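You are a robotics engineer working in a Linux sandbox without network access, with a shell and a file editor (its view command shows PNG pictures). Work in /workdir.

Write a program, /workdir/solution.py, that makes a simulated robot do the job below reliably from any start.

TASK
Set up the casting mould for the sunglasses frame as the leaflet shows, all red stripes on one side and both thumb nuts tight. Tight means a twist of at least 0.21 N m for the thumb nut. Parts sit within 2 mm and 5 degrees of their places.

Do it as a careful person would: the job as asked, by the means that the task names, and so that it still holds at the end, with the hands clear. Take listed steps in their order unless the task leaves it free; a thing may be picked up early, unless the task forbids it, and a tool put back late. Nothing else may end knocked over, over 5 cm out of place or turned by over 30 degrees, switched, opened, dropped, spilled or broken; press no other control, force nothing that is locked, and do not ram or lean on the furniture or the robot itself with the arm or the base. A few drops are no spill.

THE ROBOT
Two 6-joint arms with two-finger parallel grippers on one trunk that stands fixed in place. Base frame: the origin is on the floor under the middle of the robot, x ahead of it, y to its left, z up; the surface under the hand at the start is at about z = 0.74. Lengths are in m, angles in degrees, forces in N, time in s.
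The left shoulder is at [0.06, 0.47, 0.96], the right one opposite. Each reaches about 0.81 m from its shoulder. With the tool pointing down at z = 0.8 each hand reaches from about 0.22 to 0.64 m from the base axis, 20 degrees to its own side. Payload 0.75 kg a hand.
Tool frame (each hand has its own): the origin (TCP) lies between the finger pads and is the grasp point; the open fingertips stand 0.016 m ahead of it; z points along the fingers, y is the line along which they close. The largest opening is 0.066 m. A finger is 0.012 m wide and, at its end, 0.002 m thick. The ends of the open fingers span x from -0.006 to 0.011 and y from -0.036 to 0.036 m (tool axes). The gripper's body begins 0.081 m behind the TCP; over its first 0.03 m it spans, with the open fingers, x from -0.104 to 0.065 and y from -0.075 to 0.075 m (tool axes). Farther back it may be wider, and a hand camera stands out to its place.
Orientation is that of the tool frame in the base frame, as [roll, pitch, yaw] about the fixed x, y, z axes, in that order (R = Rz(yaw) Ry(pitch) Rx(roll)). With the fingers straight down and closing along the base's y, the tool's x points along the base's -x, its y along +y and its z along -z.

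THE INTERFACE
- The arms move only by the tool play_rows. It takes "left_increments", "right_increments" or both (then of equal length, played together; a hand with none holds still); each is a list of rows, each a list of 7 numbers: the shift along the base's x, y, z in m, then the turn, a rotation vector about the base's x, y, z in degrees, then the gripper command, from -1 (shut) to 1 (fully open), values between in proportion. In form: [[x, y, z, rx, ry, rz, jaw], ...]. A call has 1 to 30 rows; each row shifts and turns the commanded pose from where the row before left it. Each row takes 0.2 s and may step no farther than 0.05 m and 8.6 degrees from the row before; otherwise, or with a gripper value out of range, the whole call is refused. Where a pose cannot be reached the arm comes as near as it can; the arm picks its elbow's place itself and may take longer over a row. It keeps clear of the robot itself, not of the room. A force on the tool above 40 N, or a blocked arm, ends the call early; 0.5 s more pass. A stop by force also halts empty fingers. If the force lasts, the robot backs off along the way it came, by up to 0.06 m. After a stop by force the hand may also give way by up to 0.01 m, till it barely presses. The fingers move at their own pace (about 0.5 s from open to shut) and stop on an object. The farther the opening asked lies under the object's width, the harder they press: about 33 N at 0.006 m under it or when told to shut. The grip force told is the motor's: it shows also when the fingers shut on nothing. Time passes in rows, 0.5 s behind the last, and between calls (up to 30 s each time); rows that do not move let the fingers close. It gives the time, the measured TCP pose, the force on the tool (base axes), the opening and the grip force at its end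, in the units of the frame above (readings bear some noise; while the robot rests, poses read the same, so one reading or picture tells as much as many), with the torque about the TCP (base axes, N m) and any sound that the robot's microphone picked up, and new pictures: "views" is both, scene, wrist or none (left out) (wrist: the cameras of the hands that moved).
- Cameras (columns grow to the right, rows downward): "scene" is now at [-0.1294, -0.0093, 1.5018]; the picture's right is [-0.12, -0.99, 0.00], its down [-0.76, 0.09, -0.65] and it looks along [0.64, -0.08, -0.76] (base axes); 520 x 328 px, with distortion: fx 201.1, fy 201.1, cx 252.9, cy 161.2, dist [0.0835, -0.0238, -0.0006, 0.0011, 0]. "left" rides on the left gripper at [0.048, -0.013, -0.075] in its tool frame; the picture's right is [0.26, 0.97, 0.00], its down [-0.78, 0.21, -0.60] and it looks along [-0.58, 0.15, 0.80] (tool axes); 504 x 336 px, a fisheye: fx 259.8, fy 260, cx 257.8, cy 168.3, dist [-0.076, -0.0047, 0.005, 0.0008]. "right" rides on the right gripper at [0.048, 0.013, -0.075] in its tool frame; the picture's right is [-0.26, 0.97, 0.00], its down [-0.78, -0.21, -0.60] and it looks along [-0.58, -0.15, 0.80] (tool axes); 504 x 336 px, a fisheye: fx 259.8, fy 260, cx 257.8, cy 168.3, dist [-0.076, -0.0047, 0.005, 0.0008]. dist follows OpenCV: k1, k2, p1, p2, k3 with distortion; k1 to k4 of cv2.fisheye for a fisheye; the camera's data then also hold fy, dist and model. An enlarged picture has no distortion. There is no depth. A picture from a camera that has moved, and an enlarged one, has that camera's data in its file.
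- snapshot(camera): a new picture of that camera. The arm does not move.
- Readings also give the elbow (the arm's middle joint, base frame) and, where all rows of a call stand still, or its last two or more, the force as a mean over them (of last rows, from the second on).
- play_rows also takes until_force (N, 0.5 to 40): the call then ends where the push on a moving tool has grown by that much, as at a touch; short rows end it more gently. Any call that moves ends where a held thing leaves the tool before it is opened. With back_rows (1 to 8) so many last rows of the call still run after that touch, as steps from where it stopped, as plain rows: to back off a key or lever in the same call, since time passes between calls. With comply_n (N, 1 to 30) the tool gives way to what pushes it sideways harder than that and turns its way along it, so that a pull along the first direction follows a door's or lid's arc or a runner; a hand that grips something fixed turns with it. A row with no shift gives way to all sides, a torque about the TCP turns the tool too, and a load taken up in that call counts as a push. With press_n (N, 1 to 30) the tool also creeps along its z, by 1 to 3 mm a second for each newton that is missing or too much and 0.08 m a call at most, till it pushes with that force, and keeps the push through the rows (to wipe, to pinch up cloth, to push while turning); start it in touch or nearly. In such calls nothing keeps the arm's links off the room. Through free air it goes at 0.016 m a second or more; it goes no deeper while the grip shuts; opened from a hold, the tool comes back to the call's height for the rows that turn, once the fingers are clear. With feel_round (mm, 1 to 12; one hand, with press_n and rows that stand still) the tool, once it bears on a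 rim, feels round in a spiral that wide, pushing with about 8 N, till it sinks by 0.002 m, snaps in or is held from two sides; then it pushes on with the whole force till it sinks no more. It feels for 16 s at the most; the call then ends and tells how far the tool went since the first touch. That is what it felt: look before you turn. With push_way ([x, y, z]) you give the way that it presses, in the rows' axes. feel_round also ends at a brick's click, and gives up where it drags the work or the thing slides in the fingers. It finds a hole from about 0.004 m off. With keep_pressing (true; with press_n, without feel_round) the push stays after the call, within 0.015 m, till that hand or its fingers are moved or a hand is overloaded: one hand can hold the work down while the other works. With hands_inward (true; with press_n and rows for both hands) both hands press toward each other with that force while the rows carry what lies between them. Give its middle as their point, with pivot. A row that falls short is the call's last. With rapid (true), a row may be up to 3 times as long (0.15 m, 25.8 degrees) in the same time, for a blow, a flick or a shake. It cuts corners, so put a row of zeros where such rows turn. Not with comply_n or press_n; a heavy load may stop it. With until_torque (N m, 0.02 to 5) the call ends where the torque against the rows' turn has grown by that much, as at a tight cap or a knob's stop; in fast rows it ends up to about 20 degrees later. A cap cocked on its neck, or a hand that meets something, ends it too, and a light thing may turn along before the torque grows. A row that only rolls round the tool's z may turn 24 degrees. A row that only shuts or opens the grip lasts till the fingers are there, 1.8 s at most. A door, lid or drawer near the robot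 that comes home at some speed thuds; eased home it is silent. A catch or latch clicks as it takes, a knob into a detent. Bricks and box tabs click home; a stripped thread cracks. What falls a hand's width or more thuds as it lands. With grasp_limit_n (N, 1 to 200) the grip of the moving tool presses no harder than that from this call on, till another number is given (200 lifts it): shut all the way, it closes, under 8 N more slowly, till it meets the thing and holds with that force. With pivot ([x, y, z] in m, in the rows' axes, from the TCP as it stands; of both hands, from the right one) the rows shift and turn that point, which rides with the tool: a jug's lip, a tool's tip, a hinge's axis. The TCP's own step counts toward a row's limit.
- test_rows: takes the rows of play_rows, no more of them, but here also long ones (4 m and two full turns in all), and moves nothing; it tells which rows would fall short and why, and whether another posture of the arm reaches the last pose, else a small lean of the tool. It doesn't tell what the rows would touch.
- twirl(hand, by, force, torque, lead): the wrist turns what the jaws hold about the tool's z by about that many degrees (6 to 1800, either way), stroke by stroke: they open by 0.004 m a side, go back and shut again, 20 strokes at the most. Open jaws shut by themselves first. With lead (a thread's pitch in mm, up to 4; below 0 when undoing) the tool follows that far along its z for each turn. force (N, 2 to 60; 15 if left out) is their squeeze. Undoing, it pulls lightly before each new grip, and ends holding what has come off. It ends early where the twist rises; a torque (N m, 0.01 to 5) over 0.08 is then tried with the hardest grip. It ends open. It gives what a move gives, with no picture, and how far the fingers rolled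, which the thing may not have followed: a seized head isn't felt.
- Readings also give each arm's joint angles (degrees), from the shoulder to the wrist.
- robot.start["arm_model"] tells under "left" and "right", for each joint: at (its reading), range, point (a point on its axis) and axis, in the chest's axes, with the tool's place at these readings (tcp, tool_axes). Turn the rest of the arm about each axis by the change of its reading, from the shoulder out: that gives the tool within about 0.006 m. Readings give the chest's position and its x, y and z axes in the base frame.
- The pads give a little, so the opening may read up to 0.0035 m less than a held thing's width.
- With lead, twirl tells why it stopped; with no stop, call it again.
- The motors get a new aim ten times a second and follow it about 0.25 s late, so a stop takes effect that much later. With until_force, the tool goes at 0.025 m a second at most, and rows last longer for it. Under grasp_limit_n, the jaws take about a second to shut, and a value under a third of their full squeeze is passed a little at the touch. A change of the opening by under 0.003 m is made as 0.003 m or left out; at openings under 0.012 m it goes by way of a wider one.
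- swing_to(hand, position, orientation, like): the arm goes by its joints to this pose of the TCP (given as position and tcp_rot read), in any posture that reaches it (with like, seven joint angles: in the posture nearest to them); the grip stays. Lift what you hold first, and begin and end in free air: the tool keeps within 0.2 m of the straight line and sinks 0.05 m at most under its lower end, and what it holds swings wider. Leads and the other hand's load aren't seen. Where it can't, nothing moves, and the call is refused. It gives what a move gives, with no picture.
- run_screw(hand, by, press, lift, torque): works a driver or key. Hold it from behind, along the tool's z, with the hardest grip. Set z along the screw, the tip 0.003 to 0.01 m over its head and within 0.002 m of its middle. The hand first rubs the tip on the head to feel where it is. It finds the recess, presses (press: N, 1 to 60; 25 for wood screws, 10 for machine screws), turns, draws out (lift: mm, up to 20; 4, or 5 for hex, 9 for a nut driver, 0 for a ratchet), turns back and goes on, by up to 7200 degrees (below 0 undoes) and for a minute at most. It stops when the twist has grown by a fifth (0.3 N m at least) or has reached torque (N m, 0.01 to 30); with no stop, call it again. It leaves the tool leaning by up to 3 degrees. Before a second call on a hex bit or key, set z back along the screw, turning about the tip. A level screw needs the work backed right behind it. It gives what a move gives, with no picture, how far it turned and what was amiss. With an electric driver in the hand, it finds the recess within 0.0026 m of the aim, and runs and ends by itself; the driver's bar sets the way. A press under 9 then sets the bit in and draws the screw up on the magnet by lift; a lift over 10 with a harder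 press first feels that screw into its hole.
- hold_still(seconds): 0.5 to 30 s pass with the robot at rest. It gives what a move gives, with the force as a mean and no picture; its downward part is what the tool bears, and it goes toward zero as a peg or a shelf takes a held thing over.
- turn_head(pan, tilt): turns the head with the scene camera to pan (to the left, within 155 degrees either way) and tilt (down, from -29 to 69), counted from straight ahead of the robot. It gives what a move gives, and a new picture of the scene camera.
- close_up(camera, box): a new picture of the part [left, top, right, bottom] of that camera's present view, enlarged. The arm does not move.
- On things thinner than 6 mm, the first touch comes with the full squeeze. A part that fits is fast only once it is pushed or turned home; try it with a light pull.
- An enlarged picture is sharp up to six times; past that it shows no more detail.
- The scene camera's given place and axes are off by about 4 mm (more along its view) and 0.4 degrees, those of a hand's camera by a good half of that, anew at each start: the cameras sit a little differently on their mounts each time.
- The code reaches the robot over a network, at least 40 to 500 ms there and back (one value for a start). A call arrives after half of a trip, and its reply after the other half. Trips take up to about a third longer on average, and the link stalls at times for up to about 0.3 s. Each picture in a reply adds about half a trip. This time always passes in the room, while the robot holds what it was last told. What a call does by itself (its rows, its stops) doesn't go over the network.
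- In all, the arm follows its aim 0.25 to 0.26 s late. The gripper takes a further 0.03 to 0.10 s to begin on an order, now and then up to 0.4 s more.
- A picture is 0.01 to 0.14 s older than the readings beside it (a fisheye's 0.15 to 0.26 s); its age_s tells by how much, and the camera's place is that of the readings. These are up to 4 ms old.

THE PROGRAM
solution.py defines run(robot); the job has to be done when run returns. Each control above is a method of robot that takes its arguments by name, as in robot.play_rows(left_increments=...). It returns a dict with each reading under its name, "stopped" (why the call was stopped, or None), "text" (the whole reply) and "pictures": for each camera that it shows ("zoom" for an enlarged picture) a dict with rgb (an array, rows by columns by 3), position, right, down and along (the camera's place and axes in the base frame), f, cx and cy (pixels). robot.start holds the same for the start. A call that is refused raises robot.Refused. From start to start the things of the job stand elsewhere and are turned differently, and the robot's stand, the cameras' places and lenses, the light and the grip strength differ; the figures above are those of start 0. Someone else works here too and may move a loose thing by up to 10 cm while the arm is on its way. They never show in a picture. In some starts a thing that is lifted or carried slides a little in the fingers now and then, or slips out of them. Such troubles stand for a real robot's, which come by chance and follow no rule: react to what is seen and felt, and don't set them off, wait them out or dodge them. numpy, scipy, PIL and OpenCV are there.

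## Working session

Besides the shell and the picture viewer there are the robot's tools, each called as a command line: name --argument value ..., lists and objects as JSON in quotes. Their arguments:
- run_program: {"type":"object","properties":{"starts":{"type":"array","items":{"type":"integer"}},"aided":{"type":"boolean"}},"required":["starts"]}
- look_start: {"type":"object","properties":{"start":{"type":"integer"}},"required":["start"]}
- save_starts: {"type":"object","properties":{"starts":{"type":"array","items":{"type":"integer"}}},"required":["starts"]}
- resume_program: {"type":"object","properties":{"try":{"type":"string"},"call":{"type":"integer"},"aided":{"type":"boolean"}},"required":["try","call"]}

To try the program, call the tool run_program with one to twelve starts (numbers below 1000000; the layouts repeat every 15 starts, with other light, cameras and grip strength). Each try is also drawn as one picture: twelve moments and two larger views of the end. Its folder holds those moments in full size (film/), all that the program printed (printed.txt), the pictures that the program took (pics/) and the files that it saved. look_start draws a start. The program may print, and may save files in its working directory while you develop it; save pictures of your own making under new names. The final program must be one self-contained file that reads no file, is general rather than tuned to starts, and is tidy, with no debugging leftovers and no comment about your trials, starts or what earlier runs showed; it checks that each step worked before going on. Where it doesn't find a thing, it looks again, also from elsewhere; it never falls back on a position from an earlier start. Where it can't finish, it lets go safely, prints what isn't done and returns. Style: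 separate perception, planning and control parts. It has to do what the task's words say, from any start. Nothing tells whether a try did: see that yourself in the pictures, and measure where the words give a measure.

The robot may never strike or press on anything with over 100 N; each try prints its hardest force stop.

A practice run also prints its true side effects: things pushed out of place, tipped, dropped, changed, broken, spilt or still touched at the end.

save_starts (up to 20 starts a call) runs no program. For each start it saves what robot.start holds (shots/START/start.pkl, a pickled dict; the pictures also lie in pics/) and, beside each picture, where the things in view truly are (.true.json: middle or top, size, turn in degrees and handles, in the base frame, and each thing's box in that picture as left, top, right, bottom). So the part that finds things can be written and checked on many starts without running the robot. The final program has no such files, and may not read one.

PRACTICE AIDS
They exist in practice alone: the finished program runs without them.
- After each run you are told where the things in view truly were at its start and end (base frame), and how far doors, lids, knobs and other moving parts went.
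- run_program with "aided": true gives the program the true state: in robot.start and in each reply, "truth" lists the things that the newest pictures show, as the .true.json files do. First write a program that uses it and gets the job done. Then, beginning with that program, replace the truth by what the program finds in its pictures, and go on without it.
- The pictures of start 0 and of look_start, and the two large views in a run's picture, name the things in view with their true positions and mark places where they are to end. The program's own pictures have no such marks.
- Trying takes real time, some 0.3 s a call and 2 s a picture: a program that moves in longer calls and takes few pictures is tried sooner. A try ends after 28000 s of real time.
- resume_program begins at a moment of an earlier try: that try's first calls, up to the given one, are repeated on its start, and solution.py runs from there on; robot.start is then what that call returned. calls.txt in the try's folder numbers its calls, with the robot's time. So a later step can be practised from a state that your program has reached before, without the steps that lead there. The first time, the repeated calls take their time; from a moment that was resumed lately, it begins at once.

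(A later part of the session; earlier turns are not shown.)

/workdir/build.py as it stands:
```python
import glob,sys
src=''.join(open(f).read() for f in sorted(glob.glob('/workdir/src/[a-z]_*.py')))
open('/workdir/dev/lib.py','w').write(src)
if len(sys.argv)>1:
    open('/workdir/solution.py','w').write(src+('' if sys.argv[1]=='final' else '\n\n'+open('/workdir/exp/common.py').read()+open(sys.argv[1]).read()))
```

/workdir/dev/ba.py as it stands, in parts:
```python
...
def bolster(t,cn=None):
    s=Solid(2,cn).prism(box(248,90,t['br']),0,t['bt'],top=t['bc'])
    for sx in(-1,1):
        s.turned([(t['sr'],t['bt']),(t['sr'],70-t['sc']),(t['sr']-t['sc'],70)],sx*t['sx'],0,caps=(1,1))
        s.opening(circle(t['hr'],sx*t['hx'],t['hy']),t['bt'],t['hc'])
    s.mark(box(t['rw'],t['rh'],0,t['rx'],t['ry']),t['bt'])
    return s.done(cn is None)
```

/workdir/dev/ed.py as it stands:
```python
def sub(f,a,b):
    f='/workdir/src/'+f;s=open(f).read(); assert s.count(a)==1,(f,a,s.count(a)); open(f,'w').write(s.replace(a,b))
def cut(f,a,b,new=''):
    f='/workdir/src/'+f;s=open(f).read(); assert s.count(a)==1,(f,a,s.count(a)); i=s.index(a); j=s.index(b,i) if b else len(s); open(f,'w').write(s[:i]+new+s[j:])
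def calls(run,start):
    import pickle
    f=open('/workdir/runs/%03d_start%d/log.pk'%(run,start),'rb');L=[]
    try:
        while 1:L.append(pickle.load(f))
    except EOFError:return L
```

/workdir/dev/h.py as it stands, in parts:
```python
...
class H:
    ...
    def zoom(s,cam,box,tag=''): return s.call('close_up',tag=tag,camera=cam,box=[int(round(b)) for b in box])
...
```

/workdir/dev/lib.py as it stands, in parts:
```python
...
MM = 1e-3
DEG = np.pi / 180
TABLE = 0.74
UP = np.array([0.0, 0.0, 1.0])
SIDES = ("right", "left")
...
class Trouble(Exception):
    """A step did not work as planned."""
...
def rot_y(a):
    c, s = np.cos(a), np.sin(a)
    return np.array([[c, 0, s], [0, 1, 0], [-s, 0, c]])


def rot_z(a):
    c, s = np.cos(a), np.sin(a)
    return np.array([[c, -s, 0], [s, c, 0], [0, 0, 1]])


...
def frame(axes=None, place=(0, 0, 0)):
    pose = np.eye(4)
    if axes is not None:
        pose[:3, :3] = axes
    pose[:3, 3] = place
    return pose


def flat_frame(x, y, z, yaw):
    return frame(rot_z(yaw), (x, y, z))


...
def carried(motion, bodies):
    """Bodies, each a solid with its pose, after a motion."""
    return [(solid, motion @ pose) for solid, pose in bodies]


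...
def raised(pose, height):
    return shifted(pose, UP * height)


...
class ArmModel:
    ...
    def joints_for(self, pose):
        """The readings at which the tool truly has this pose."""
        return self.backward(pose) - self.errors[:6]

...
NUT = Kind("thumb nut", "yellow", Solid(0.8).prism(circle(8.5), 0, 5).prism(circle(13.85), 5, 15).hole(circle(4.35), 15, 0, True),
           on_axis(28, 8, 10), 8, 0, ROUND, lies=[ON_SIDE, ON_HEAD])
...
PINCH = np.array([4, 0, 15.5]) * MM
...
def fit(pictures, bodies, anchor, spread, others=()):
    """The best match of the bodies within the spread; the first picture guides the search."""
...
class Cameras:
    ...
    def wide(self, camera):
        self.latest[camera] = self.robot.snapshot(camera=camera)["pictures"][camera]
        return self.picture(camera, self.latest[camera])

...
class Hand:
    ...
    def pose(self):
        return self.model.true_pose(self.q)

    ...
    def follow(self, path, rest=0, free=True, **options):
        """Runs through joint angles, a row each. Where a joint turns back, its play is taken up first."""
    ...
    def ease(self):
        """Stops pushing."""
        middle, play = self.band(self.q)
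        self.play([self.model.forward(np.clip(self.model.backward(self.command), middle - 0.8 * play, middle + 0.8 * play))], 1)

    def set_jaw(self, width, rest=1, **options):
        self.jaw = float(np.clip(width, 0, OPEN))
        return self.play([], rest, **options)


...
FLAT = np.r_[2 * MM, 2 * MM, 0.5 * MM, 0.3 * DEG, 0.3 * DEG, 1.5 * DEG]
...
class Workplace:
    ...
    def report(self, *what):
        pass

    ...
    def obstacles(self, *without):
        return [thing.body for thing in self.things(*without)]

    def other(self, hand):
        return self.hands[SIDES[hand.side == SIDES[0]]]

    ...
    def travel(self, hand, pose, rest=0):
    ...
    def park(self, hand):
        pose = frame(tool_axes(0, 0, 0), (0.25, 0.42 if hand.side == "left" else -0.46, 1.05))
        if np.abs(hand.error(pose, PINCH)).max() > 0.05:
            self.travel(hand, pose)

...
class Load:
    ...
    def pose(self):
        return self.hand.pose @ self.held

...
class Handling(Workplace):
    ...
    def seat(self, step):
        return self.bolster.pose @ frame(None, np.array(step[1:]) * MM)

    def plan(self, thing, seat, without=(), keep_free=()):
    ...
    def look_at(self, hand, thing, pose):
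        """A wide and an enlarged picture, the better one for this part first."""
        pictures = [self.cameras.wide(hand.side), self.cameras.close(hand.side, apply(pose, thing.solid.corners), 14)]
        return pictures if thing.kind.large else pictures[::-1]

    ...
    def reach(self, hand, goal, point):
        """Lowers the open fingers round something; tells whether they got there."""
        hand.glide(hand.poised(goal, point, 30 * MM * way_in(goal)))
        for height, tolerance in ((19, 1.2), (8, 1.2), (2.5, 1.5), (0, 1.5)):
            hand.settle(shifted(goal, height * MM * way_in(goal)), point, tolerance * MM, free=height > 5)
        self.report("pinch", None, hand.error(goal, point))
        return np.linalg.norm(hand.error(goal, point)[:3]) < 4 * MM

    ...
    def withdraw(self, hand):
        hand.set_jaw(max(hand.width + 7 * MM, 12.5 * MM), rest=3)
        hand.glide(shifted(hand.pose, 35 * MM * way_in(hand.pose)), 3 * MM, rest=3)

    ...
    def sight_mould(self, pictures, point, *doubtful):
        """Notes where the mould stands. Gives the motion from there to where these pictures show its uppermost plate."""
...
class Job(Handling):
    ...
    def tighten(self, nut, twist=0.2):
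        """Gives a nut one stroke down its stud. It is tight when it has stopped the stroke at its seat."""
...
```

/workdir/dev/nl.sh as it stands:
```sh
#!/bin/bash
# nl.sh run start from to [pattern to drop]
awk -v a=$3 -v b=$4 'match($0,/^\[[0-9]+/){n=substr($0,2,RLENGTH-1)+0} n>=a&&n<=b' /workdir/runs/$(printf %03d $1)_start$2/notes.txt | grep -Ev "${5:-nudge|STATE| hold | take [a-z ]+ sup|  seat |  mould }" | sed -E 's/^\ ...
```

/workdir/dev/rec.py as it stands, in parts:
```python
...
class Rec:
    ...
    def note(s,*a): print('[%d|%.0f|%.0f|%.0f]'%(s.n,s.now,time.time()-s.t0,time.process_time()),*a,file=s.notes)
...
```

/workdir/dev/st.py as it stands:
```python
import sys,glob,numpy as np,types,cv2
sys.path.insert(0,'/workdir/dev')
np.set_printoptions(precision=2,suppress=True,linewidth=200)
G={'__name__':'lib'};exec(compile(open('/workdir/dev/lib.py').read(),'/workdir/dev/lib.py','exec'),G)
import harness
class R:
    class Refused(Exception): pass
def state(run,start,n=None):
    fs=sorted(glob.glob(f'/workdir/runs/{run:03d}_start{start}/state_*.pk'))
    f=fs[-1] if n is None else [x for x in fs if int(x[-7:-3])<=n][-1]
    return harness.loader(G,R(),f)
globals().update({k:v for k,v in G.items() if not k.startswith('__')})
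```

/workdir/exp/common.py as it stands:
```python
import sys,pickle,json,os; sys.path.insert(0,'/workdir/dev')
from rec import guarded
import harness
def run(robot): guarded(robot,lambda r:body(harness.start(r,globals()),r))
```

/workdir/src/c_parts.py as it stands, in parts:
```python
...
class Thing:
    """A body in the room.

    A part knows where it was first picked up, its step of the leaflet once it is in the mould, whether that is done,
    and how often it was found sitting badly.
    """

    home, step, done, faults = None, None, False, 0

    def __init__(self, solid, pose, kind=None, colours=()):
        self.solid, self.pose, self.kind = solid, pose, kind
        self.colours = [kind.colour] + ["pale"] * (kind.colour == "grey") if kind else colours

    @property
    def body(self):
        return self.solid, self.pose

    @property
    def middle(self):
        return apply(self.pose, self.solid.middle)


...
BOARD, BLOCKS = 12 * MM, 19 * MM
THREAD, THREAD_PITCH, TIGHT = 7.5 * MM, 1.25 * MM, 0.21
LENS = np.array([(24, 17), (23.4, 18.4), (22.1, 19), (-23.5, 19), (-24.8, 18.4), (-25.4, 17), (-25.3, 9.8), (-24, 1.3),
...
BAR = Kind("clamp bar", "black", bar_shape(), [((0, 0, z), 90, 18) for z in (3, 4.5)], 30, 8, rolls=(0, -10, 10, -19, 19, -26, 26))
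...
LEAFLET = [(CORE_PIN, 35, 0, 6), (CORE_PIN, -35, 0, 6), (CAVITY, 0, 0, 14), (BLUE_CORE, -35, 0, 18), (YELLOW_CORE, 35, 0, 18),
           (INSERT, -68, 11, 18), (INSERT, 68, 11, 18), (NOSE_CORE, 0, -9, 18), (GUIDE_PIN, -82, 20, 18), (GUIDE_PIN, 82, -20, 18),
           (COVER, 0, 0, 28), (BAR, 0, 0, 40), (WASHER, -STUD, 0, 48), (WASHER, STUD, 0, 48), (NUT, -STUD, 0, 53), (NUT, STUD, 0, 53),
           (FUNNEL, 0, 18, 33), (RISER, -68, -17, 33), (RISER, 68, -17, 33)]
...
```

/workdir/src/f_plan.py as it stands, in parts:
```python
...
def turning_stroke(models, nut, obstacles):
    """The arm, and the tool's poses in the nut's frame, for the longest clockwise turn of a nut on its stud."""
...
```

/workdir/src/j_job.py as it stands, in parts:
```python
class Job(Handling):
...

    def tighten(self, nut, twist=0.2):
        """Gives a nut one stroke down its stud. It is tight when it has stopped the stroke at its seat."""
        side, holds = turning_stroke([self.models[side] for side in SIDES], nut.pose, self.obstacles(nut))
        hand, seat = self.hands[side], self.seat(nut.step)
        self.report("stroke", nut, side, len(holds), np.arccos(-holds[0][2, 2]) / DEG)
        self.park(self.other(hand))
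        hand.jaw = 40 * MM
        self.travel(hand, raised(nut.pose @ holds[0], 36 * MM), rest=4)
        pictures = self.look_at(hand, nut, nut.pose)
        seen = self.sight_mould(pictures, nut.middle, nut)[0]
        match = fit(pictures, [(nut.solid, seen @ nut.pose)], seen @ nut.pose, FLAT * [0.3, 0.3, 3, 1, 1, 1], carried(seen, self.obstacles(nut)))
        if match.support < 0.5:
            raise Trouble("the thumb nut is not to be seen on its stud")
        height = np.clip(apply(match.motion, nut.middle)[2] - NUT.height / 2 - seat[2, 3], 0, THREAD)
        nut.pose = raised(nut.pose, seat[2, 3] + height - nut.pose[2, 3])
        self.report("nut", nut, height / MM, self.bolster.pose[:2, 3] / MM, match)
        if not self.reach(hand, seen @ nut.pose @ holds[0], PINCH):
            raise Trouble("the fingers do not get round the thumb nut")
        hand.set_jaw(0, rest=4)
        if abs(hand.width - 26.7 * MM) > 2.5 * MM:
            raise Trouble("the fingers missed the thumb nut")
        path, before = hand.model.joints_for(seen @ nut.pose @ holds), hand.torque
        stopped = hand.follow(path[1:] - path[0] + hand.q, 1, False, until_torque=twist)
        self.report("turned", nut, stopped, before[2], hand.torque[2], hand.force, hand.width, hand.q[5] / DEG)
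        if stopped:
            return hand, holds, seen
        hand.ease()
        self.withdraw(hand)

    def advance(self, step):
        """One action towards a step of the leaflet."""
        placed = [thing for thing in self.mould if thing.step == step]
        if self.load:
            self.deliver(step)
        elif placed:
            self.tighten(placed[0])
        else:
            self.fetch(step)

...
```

```bash
cd /workdir/dev && python3 - <<'E'
from ed import *
import numpy as np,collections
for run,st in [(25,0),(25,3),(25,4),(25,7),(25,11),(19,2)]:
    L=calls(run,st);o=[]
    for s in('right','left'):
        d=collections.defaultdict(list)
        for c in L:
            k=c.get('kw',{}).get(s+'_increments');r=c['r']
            if k and k[-1][6]==-1 and r[s+'_grasp_force']>17: d[int(round(r[s+'_width']*100))].append(r[s+'_grasp_force'])
        o.append(s+' '+' '.join('%d:%.0f'%(w,np.median(v)) for w,v in sorted(d.items())))
    print(st,*o,sep=' | ')
E
cd ..; ls runs/027_start7/state*; cat > exp/n2.py <<'E'
def body(J,r):
    nut=[t for t in J.mould if t.kind is NUT][-1];hand=J.hands['left'];s='left'
    nut.pose=J.seat(nut.step)
    def yaw():
        J.cameras.wide(s);T=[t for t in r.truth if 'nut' in t['name'] and t['centre'][2]>.79];return T[0]['yaw'] if T else None
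    lean=-np.arctan2(PINCH[0],PINCH[2]+.2)
    def hold(a,z): 
        R=rot_z(-a*DEG)@rot_y(np.pi+lean);return frame(R,UP*z*MM-R@PINCH)
    def grip(a,z):
        hand.jaw=40*MM;J.travel(hand,raised(nut.pose@hold(a,2.5),36*MM),rest=4)
        seen=J.sight_mould(J.look_at(hand,nut,nut.pose),nut.middle,nut)[0]
        J.reach(hand,seen@nut.pose@hold(a,z),PINCH);hand.set_jaw(0,rest=5);return seen
    def steps(seen,a,z,n,d):
        out=[];base=hand.q-hand.model.joints_for(seen@nut.pose@hold(a,z));y=[]
        for k in range(1,n+1):
            hand.follow([base+hand.model.joints_for(seen@nut.pose@hold(a+d*(k-h),z)) for h in(.5,0)],0,False)
            out.append('%.2f'%hand.torque[2]);y.append(yaw())
        r.note('STEPS',a,z,d,'w',hand.width,' '.join(out),'| yaw',*y);return a+d*n
    def free(): hand.ease();J.withdraw(hand)
    opts=[a for a in(-30,150) if abs(hand.model.joints_for(nut.pose@hold(a+30,0))[5])<120*DEG];a0=opts[0];r.note('a0',a0)
    out=J.tighten(nut,.12);r.note('stop',bool(out),yaw())
    if out: free()
    seen=grip(a0,2.5);a=steps(seen,a0,2.5,12,5);a=steps(seen,a,2.5,14,-5);a=steps(seen,a,2.5,22,5);free()
    seen=grip(a0,-8);a=steps(seen,a0,-8,12,5);a=steps(seen,a,-8,12,-5);a=steps(seen,a,-8,12,5);free()
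    r.note('DONE')
E
python3 build.py exp/n2.py; echo -n $(ls /workdir/runs/027_start7/state_048*) > exp/from.txt; cat exp/from.txt
```

```text
0 | right 0:33 1:33 2:33 3:33 4:33 5:33 | left 1:33 2:33 6:33
3 | right 0:28 1:28 2:28 4:28 | left 1:28 6:28
4 | right 0:26 1:33 2:33 3:33 | left 0:25 1:33 2:33 6:33
7 | right 0:21 1:27 2:27 3:27 | left 0:21 1:27 2:27 6:27
11 | right 0:33 1:33 2:33 4:33 | left 1:33 6:33
2 | right 1:33 | left 1:33
runs/027_start7/state_0379.pk
runs/027_start7/state_0398.pk
runs/027_start7/state_0417.pk
runs/027_start7/state_0435.pk
runs/027_start7/state_0453.pk
runs/027_start7/state_0470.pk
runs/027_start7/state_0488.pk
/workdir/runs/027_start7/state_0488.pk
```

resume_program --try "027_start7" --call 488 --aided true

```text
start 7: the program ran to its end; ended at 1203 s after 214 calls; force stops 0; side effects: none; picture: runs/028_start7/film.png
truly, at the start (base frame, m): cavity plate middle [0.446, 0.26, 0.766], turned -81.0 degrees; cover plate middle [0.542, 0.274, 0.765], turned -81.0 degrees; clamp bar middle [0.621, 0.286, 0.763], turned -81.0 degrees; blue lens core middle [0.5, -0.463, 0.758], turned 180.0 degrees; yellow lens core middle [0.41, -0.311, 0.763], turned 82.0 degrees; nose core middle [0.649, -0.252, 0.747], turned -77.0 degrees; hinge insert middle [0.366, -0.446, 0.751], turned 76.0 degrees; guide pin middle [0.367, -0.285, 0.751], turned -19.0 degrees; core pin middle [0.464, -0.387, 0.759], turned -90.0 degrees; thick washer middle [0.521, -0.233, 0.761], turned -90.0 degrees; vent riser middle [0.647, -0.402, 0.746], turned -84.0 degrees; hinge insert middle [0.464, -0.264, 0.756], turned -90.0 degrees; guide pin middle [0.464, -0.346, 0.756], turned -90.0 degrees; core pin middle [0.497, -0.193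, 0.754], turned -99.0 degrees; thick washer middle [0.521, -0.289, 0.761], turned -90.0 degrees; vent riser middle [0.587, -0.403, 0.767], turned -90.0 degrees
truly, at the end (base frame, m): cavity plate middle [0.39, -0.042, 0.761], turned -91.0 degrees; cover plate middle [0.39, -0.042, 0.774], turned -91.0 degrees; clamp bar middle [0.39, -0.042, 0.784], turned -91.0 degrees; blue lens core middle [0.5, -0.463, 0.758], turned 180.0 degrees; yellow lens core middle [0.41, -0.311, 0.763], turned 82.0 degrees; nose core middle [0.649, -0.252, 0.747], turned -77.0 degrees; thick washer middle [0.388, -0.138, 0.791], turned 18.0 degrees; vent riser middle [0.647, -0.402, 0.746], turned -84.0 degrees; thick washer middle [0.391, 0.055, 0.79], turned 29.0 degrees; vent riser middle [0.587, -0.403, 0.767], turned -90.0 degrees; pouring funnel middle [0.587, -0.325, 0.767], turned -90.0 degrees; thumb nut middle [0.391, 0.055, 0.8], turned -129.0 degrees; thumb nut middle [0.417, -0.19, 0.752], turned 1.0 degrees; bolster plate middle [0.39, -0.042, 0.775], turned -91.0 degrees; left mould parts board middle [0.53, 0.272, 0.749], turned -81.0 degrees; right mould parts board middle [0.499, -0.325, 0.751], turned -90.0 degrees
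```

```bash
cd /workdir && grep -vE "nudge|fit |TRUTH|  seat|STATE|stroke" runs/028_start7/notes.txt | sed -E 's/^\[([0-9]+)\|[0-9|]+\] */\1 /; s/ +/ /g; s/; the commanded[a-z ]*//g; s/\.0 / /g' | cut -c1-330
```

```text
0 /workdir/runs/028_start7
488 RESUMED /workdir/runs/027_start7/state_0488.pk
488 a0 -30
492 nut thumb nut 0.5760701690484815 [400.66 -40.97] sup 0.70 n 424
498 pinch [-0.75 0.58 0.47] [ 0.23 0.35 -0.31]
501 STOPPED play_rows stopped in row 8 (left hand): the torque grew by the amount asked
501 turned thumb nut stopped in row 8 (left hand): the torque grew by the amount asked-0.01 -0.23 [-3.8 5.6 -0.6] 0.0266 121.13918025503088
502 stop True -109.0
515 pinch [-0.46 0.87 0.38] [1.02 0.64 0.02]
540 STEPS -30 2.5 5 w 0.0269 0.36 0.26 0.08 0.25 0.37 0.30 0.26 0.27 0.33 0.42 0.36 0.28 | yaw -113 -114 -114 -114 -115 -118 -118 -118 -118 -118 -118 -119.0
568 STEPS 30 2.5 -5 w 0.0266 -0.21 -0.21 -0.24 -0.30 -0.19 -0.23 -0.17 -0.12 -0.03 -0.09 -0.02 0.01 -0.05 -0.05 | yaw -119 -118 -118 -116 -111 -106 -101 -96 -90 -85 -80 -75 -70 -65.0
612 STEPS -40 2.5 5 w 0.0269 0.03 0.05 0.06 0.07 0.05 0.11 0.09 0.25 0.21 0.27 0.28 0.34 0.37 0.28 0.17 0.17 0.27 0.29 0.25 0.18 0.35 0.39 | yaw -70 -75 -80 -85 -90 -94 -99 -104 -108 -112 -115 -116 -118 -118 -119 -119 -119 -119 -119 -119 -119 -120.0
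626 pinch [-0.42 0.94 -1.27] [ 0.37 0.5 -0.2 ]
651 STEPS -30 -8 5 w 0.0244 0.33 0.32 0.24 0.26 0.17 0.26 0.39 0.33 0.26 0.24 0.38 0.50 | yaw -121 -123 -125 -125 -125 -125 -125 -125 -125 -126 -126 -127.0
675 STEPS 30 -8 -5 w 0.0246 -0.17 -0.29 -0.35 -0.33 -0.22 -0.36 -0.35 -0.30 -0.24 -0.23 -0.37 -0.56 | yaw -127 -126 -126 -126 -126 -125 -125 -125 -125 -124 -124 -124.0
699 STEPS -30 -8 5 w 0.0244 0.12 0.28 0.34 0.27 0.21 0.23 0.32 0.32 0.24 0.27 0.30 0.42 | yaw -124 -126 -128 -128 -128 -128 -128 -128 -128 -128 -128 -129.0
702 DONE
702 end
```

```bash
cd /workdir
cd dev && python3 - <<'E'
from ed import *
j,f,c='j_job.py','f_plan.py','c_parts.py'
sub(c,'home, step, done, faults = None, None, False, 0','home, step, done, faults, snug = None, None, False, 0, False')
sub(c,'''    and how often it was found sitting badly.''','''    how often it was found sitting badly and, for a nut, whether it has met its seat.''')
cut(j,'    def tighten(self, nut, twist=0.2):','    def advance(','''    def grip_nut(self, nut):
        """Sees how far down its stud a nut is, and grips it. Gives the hand and the joint angles of its stroke."""
        side, holds = turning_stroke([self.models[side] for side in SIDES], nut.pose, self.obstacles(nut))
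        hand, seat = self.hands[side], self.seat(nut.step)[2, 3]
        self.report("stroke", nut, side, len(holds), np.arccos(-holds[0][2, 2]) / DEG)
        self.park(self.other(hand))
        hand.jaw = 40 * MM
        self.travel(hand, raised(nut.pose @ holds[0], 36 * MM), rest=4)
        pictures = self.look_at(hand, nut, nut.pose)
        seen = self.sight_mould(pictures, nut.middle, nut)[0]
        match = fit(pictures, carried(seen, [nut.body]), seen @ nut.pose, FLAT * [0.3, 0.3, 3, 1, 1, 1], carried(seen, self.obstacles(nut)))
        if match.support < 0.5:
            raise Trouble("the thumb nut is not to be seen on its stud")
        height = np.clip((match.motion @ nut.pose)[2, 3] - seat, 0, THREAD)
        nut.pose, nut.snug = raised(nut.pose, seat + height - nut.pose[2, 3]), nut.snug and height < 1.5 * MM
        self.report("nut", nut, height / MM, self.bolster.pose[:2, 3] / MM, match)
        if not self.reach(hand, seen @ nut.pose @ holds[0], PINCH):
            raise Trouble("the fingers do not get round the thumb nut")
        hand.set_jaw(0, rest=4)
        if abs(hand.width - 26.7 * MM) > 2.5 * MM:
            raise Trouble("the fingers missed the thumb nut")
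        path = hand.model.joints_for(seen @ nut.pose @ holds)
        return hand, path - path[0] + hand.q

    def tighten(self, nut):
        """Gives a nut one stroke: a long one until it meets its seat, after that a slow one until it resists enough.

        The hand springs back a little when it is stopped, so the slow stroke goes on a little farther.
        """
        hand, path = self.grip_nut(nut)
        if nut.snug:
            path = ndimage.zoom(path[:10], (3, 1), order=1)
            nut.done = bool(hand.follow(path[1:-8], 1, False, until_torque=TIGHT + 0.01))
            self.report("turned", nut, "slow", nut.done, hand.torque[2], hand.width)
            hand.follow(path[np.abs(path - hand.q)[:-1, 5].argmin() + 1:][:8], 2, False)
            nut.snug = hand.torque[2] > TIGHT / 2
        else:
            nut.snug = bool(hand.follow(path[1:], 1, False, until_torque=0.12))
        self.report("turned", nut, nut.snug, hand.torque[2], hand.width, hand.q[5] / DEG)
        hand.ease()
        self.withdraw(hand)

''')
sub(c,'THREAD, THREAD_PITCH, TIGHT = 7.5 * MM, 1.25 * MM, 0.21','THREAD, TIGHT = 7.5 * MM, 0.21')
E
cd ..; grep -n THREAD_PITCH src/*; cat > dev/b2.py <<'E'
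from st import *
J=state(25,3);bar=[t for t in J.loose if t.kind is BAR][0];rng=np.random.default_rng(0)
for k in range(6):
  J.models['left'].errors[:6]=rng.uniform(-1,1,6)*np.array([1.5,1.5,1.5,4,4,4])*DEG;o=[]
  for x,y,a in[(.683,.231,-91),(.651,.174,-106),(.678,.197,-101),(.595,.301,-66),(.621,.286,-81)]:
    bar.pose=flat_frame(x,y,TABLE+BLOCKS,a*DEG);bar.home=bar.pose;m=J.plan(bar,J.seat(LEAFLET[11]))
    o.append('%.2f roll %.0f'%(m.cost,np.arcsin((m.grip.pose[:3,1])[2])/DEG) if m else None)
  print(o)
E
python3 build.py; cd dev; python3 b2.py
```

```text
['3.13 roll -19', '3.39 roll -19', '4.06 roll 26', '0.95 roll 0', '0.93 roll 0']
['3.04 roll -19', '3.22 roll -19', '3.87 roll -26', '1.03 roll 0', '1.00 roll 0']
['3.28 roll -19', '3.54 roll -19', '4.19 roll -26', '0.99 roll 0', '0.97 roll 0']
['3.06 roll -19', '3.28 roll -19', '4.01 roll 26', '0.95 roll 0', '0.93 roll 0']
['3.21 roll -19', '3.46 roll -19', '4.13 roll 26', '1.05 roll 0', '1.03 roll 0']
['3.10 roll -19', '3.28 roll -19', '3.98 roll -26', '1.00 roll 0', '0.98 roll 0']
```

```bash
cd /workdir && W=140 dev/nl.sh 25 4 306 345 "STATE|nudge|TRUTH|genexpr"; W=120 dev/nl.sh 25 4 820 862 "STATE|nudge|TRUTH"
```

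```text
311 fit sight_mould mm [0.69 -1.18 0.75] deg [0.18 -0.14 -0.09] sup 0.78 n 4703
311 fit measure mm [-0.33 -0.24 1.24] deg [-0.58 1.51 -0.23] sup 0.73 n 1698
311 seat clamp bar side 0.8 high -1.7..4.2 sup 0.73 n 1698 2
314 fit sight_mould mm [0.62 0.3 0.33] deg [0.29 -0.67 0.23] sup 0.73 n 5853
314 fit measure mm [-0.6 -0.12 0.41] deg [-0.59 -0.33 -0.09] sup 0.74 n 3185
314 seat clamp bar side 0.7 high -0.3..1.1 sup 0.74 n 3185 4
314 step 12 washer
314 plan washer right cost 0.72 w20 final True lean 20>20 q [52. 53. 56. 17. 56. 133.] end [405. 50. 793.]
318 fit take mm [0.21 0.74 -0.09] deg [-0.14 -0.1 -0.34] sup 0.64 n 477
323 pinch [-0.64 -0.11 0.47] [-0.13 0.19 0.07]
324 TROUBLE the fingers missed the washer
328 step 12 washer
342 plan washer right cost 0.72 w20 final True lean 20>20 q [52. 53. 56. 17. 56. 133.] end [405. 50. 793.]
345 fit take mm [0.24 0.55 -0.27] deg [-0.16 -0.09 -0.19] sup 0.64 n 477
822 fit <genexpr> mm [0.77 1.25 0.85] deg [0.85 -0.77 -0.17] sup 0.63 n 254
822 fit <genexpr> mm [-0.12 0.87 2.8] deg [0.55 -0. -0.09] sup 0.60 n 240
822 carry 17 riser
822 replan riser right cost 0.60 w12 final True lean 6>6 q [59. 50. 58. -2. 69. -137.] end [361. 12. 773.]
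827 fit <genexpr> mm [0.24 0.13 -0.15] deg [-0.53 0.56 0.01] sup 0.72 n 254
827 fit <genexpr> mm [0.22 0.12 -0.1] deg [-0.55 0.58 0.04] sup 0.72 n 254
827 fit sight_mould mm [-0.03 -0.42 1.2] deg [0.02 -0.05 -0.02] sup 0.73 n 2359
833 near [0.05 -0.21 0.61] [-0.23 0.09 -0.03]
834 sink [-0.45 0.06 6.28] [-0.38 0.24 -0.14]
835 bear 0.7 3 [-0.76 -1.24 6.45] [-0.77 0.43 -0.08]
836 bear 1.3 3 [-0.79 -1.51 6.48] [-0.73 0.34 -0.17]
837 bear 0.7 8 [-0.56 -1.15 6.45] [-0.76 0.43 -0.18]
838 bear 2 3 [-1.53 -2.64 6.34] [-1.02 0.56 -0.1]
839 bear 2.8 3 [-0.76 -1.98 6.29] [-0.82 0.31 -0.18]
840 bear 0.7 14 [1.07 -0.96 5.63] [-0.54 0.09 -0.25]
841 home [1.07 -1.05 5.63] [-0.55 0.09 -0.05]
841 TROUBLE the riser does not go into its place
844 carry 17 riser
844 replan riser right cost 0.60 w12 final True lean 5>5 q [59. 50. 58. -2. 69. -137.] end [361. 12. 773.]
849 fit <genexpr> mm [-0.17 0.05 -0.78] deg [-0.45 -3.22 0.27] sup 0.67 n 251
849 fit <genexpr> mm [-0.14 0.06 -0.84] deg [-0.46 -3.23 0.41] sup 0.67 n 251
849 fit sight_mould mm [-0.03 0.01 0.92] deg [0.01 -0.11 -0.04] sup 0.72 n 2339
853 near [0.29 0.22 3.97] [0.59 -0.4 -0.01]
854 sink [-0.19 1.57 6.95] [0.91 -0.4 0.06]
855 bear 0.7 3 [0.08 1.74 6.98] [0.72 -0.46 0.03]
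856 bear 1.3 3 [-0.25 0.78 6.96] [0.37 -0.37 0.07]
857 bear 0.7 8 [-0.52 0.56 6.93] [0.34 -0.27 0.17]
858 bear 2 3 [-0.28 0.29 6.95] [0.24 -0.3 0.15]
859 bear 2.8 3 [0.04 0.76 6.89] [0.31 -0.49 0.16]
860 bear 0.7 14 [-0.1 0.64 6.88] [0.4 -0.46 0.28]
861 home [-0.18 0.54 6.85] [0.47 -0.34 -0.01]
861 TROUBLE the riser does not go into its place
```

```bash
cd /workdir && python3 - <<'E'
import cv2,numpy as np,glob
g=lambda n,w:cv2.imread(glob.glob(f'/workdir/runs/025_start4/dbg_{n:04d}_{w}*')[0])
a=g(849,'<gen')[:,:504];b=g(849,'sight')[:,504:1008];c=g(318,'take')[:,:504]
cv2.imwrite('/workdir/v/a.png',np.hstack([a,b,c]))
E
W=120 dev/nl.sh 25 4 862 935 "STATE|nudge|TRUTH|sight|pinch" | cut -c1-110; cd dev; python3 - <<'E'
from ed import *
L=calls(25,4)
for n in (323,324,325): r=L[n]['r'];print(r['right_position'],r['right_width'],r['right_grasp_force'],r['right_contact_force'])
E
```

```text
864 carry 17 riser
864 replan riser None
864 aside riser right cost 0.76 w12 final True lean 8>8 q [41. 51. 63. -4. 61. -140.] end [502. -108. 740.]
867 fit <genexpr> mm [0.04 0.01 -0.15] deg [0.12 -0.08 0.65] sup 0.72 n 251
867 fit <genexpr> mm [-0.36 -0.14 0.83] deg [0.12 0.07 -0.58] sup 0.73 n 251
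875 step 17 riser
875 plan riser right cost 0.61 w12 final True lean 5>5 q [59. 49. 59. -1. 69. -138.] end [361. 12. 773.]
879 fit take mm [-1.52 1.58 0.71] deg [0.11 -0.03 -1.25] sup 0.79 n 279
889 fit <genexpr> mm [0.89 1.36 0.64] deg [-0.47 -0.63 -0.43] sup 0.70 n 255
889 fit <genexpr> mm [0.32 1.18 2.31] deg [-1.28 0.61 0.48] sup 0.69 n 249
889 carry 17 riser
889 replan riser right cost 0.60 w12 final True lean 6>6 q [59. 49. 60. -2. 67. -137.] end [361. 12. 773.]
894 fit <genexpr> mm [0.26 0.14 -0.15] deg [-0.16 0.53 0.02] sup 0.71 n 255
894 fit <genexpr> mm [0.26 0.14 -0.17] deg [-0.16 0.53 0.05] sup 0.71 n 255
899 near [-0.39 0.05 3.26] [-0.27 0.32 0.41]
900 sink [0.74 1.24 6.68] [-0.18 -0.19 -0.07]
901 bear 0.7 3 [0.24 0.5 6.75] [-0.34 -0.03 -0.08]
902 bear 1.3 3 [0.18 0.53 6.79] [-0.53 0.22 -0.01]
903 bear 0.7 8 [-0.16 -0.49 6.62] [-0.72 0.16 0.07]
904 bear 2 3 [-0.06 -0.55 6.68] [-0.67 0.29 0.18]
905 bear 2.8 3 [0.45 -2.43 -0.23] [-1. 0.4 -0.12]
906 home [0.35 -1.1 -0.42] [-0.87 0.33 -0.1]
912 fit measure mm [0.1 -0.31 -0.2] deg [0.05 -0.18 0.13] sup 0.76 n 332
912 seat riser side 0.4 high -0.2..-0.2 sup 0.76 n 332 2
912 step 18 riser
912 plan riser right cost 2.86 w12 final False lean 8>0 q [39. 58. 53. 3. 70. -145.] end [525. -108. 746.]
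916 fit take mm [0.89 0.28 -1.28] deg [-0.11 0.22 0.09] sup 0.76 n 436
928 fit <genexpr> mm [-0.59 1.36 0.11] deg [0.38 -0.07 -0.16] sup 0.64 n 326
928 fit <genexpr> mm [-0.59 1.36 0.11] deg [0.53 -0.07 -0.17] sup 0.64 n 328
928 carry 18 riser
928 replan riser right cost 2.59 w12 final False lean 91>1 q [38. 58. 53. 2. 70. 115.] end [499. -85. 746.]
931 fit <genexpr> mm [-0.01 0. 0.] deg [0.12 0.26 0.05] sup 0.70 n 328
931 fit <genexpr> mm [-0.01 0. 0.] deg [0.2 0.26 0.05] sup 0.70 n 328
[0.4746, -0.2257, 0.778] 0.0256 0.1 [-6.5, -4.3, 4.0]
[0.4763, -0.2244, 0.7807] 0.0 26.0 [0.2, -1.3, 7.2]
[0.4765, -0.2243, 0.7806] 0.0 26.2 [7.1, 4.5, 6.8]
```

View /workdir/v/a.png

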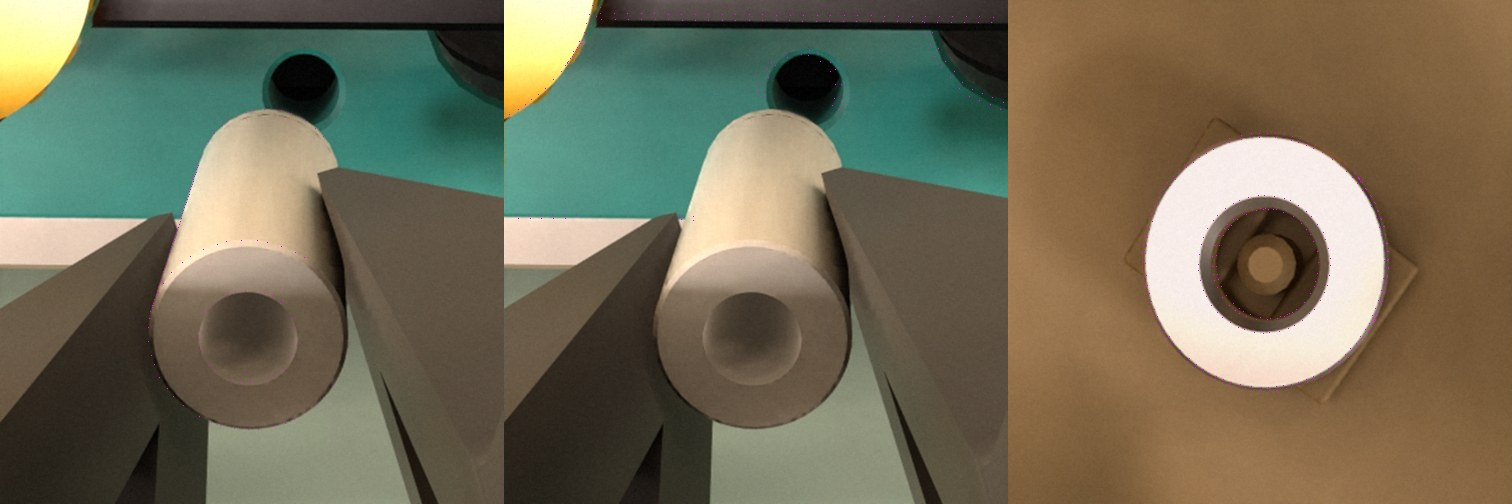

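```bash
cd /workdir; wc -l src/*.py; cat build.py; cat exp/a.py; cat exp/common.py
```

```text
   223 src/a_base.py
   129 src/b_solid.py
   192 src/c_parts.py
   308 src/d_vision.py
   204 src/e_survey.py
   283 src/f_plan.py
   151 src/g_control.py
   193 src/h_place.py
   264 src/i_job.py
   208 src/j_job.py
  2155 total
import glob,sys
src=''.join(open(f).read() for f in sorted(glob.glob('/workdir/src/[a-z]_*.py')))
open('/workdir/dev/lib.py','w').write(src)
if len(sys.argv)>1:
    open('/workdir/solution.py','w').write(src+('' if sys.argv[1]=='final' else '\n\n'+open('/workdir/exp/common.py').read()+open(sys.argv[1]).read()))
def body(J,r):
    st=int(os.getcwd().split('start')[-1].split('/')[0]) if 'start' in os.getcwd() else -1
    if not J.bolster:
        J.survey();r.note('FOUND',len(J.loose),*['%s%s%.1f/%.2f'%(t.kind.name[:5],(t.middle/MM).round(0).astype(int),t.pose[2,2],getattr(t,'score',0)) for t in J.loose])
        J.save()
    if st in SHORT:
        left=Job.steps_left
        Job.steps_left=lambda J:[s for s in left(J) if LEAFLET.index(s)==2 or LEAFLET.index(s)>=10]
    if len(J.mould)==1:
        for k in range(3):
            if not J.persist(J.pull_near): break
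    J.assemble()
    J.review()
    for h in J.hands.values(): J.park(h)
    r.note('DONE')
SHORT=(4,7)
import sys,pickle,json,os; sys.path.insert(0,'/workdir/dev')
from rec import guarded
import harness
def run(robot): guarded(robot,lambda r:body(harness.start(r,globals()),r))
```

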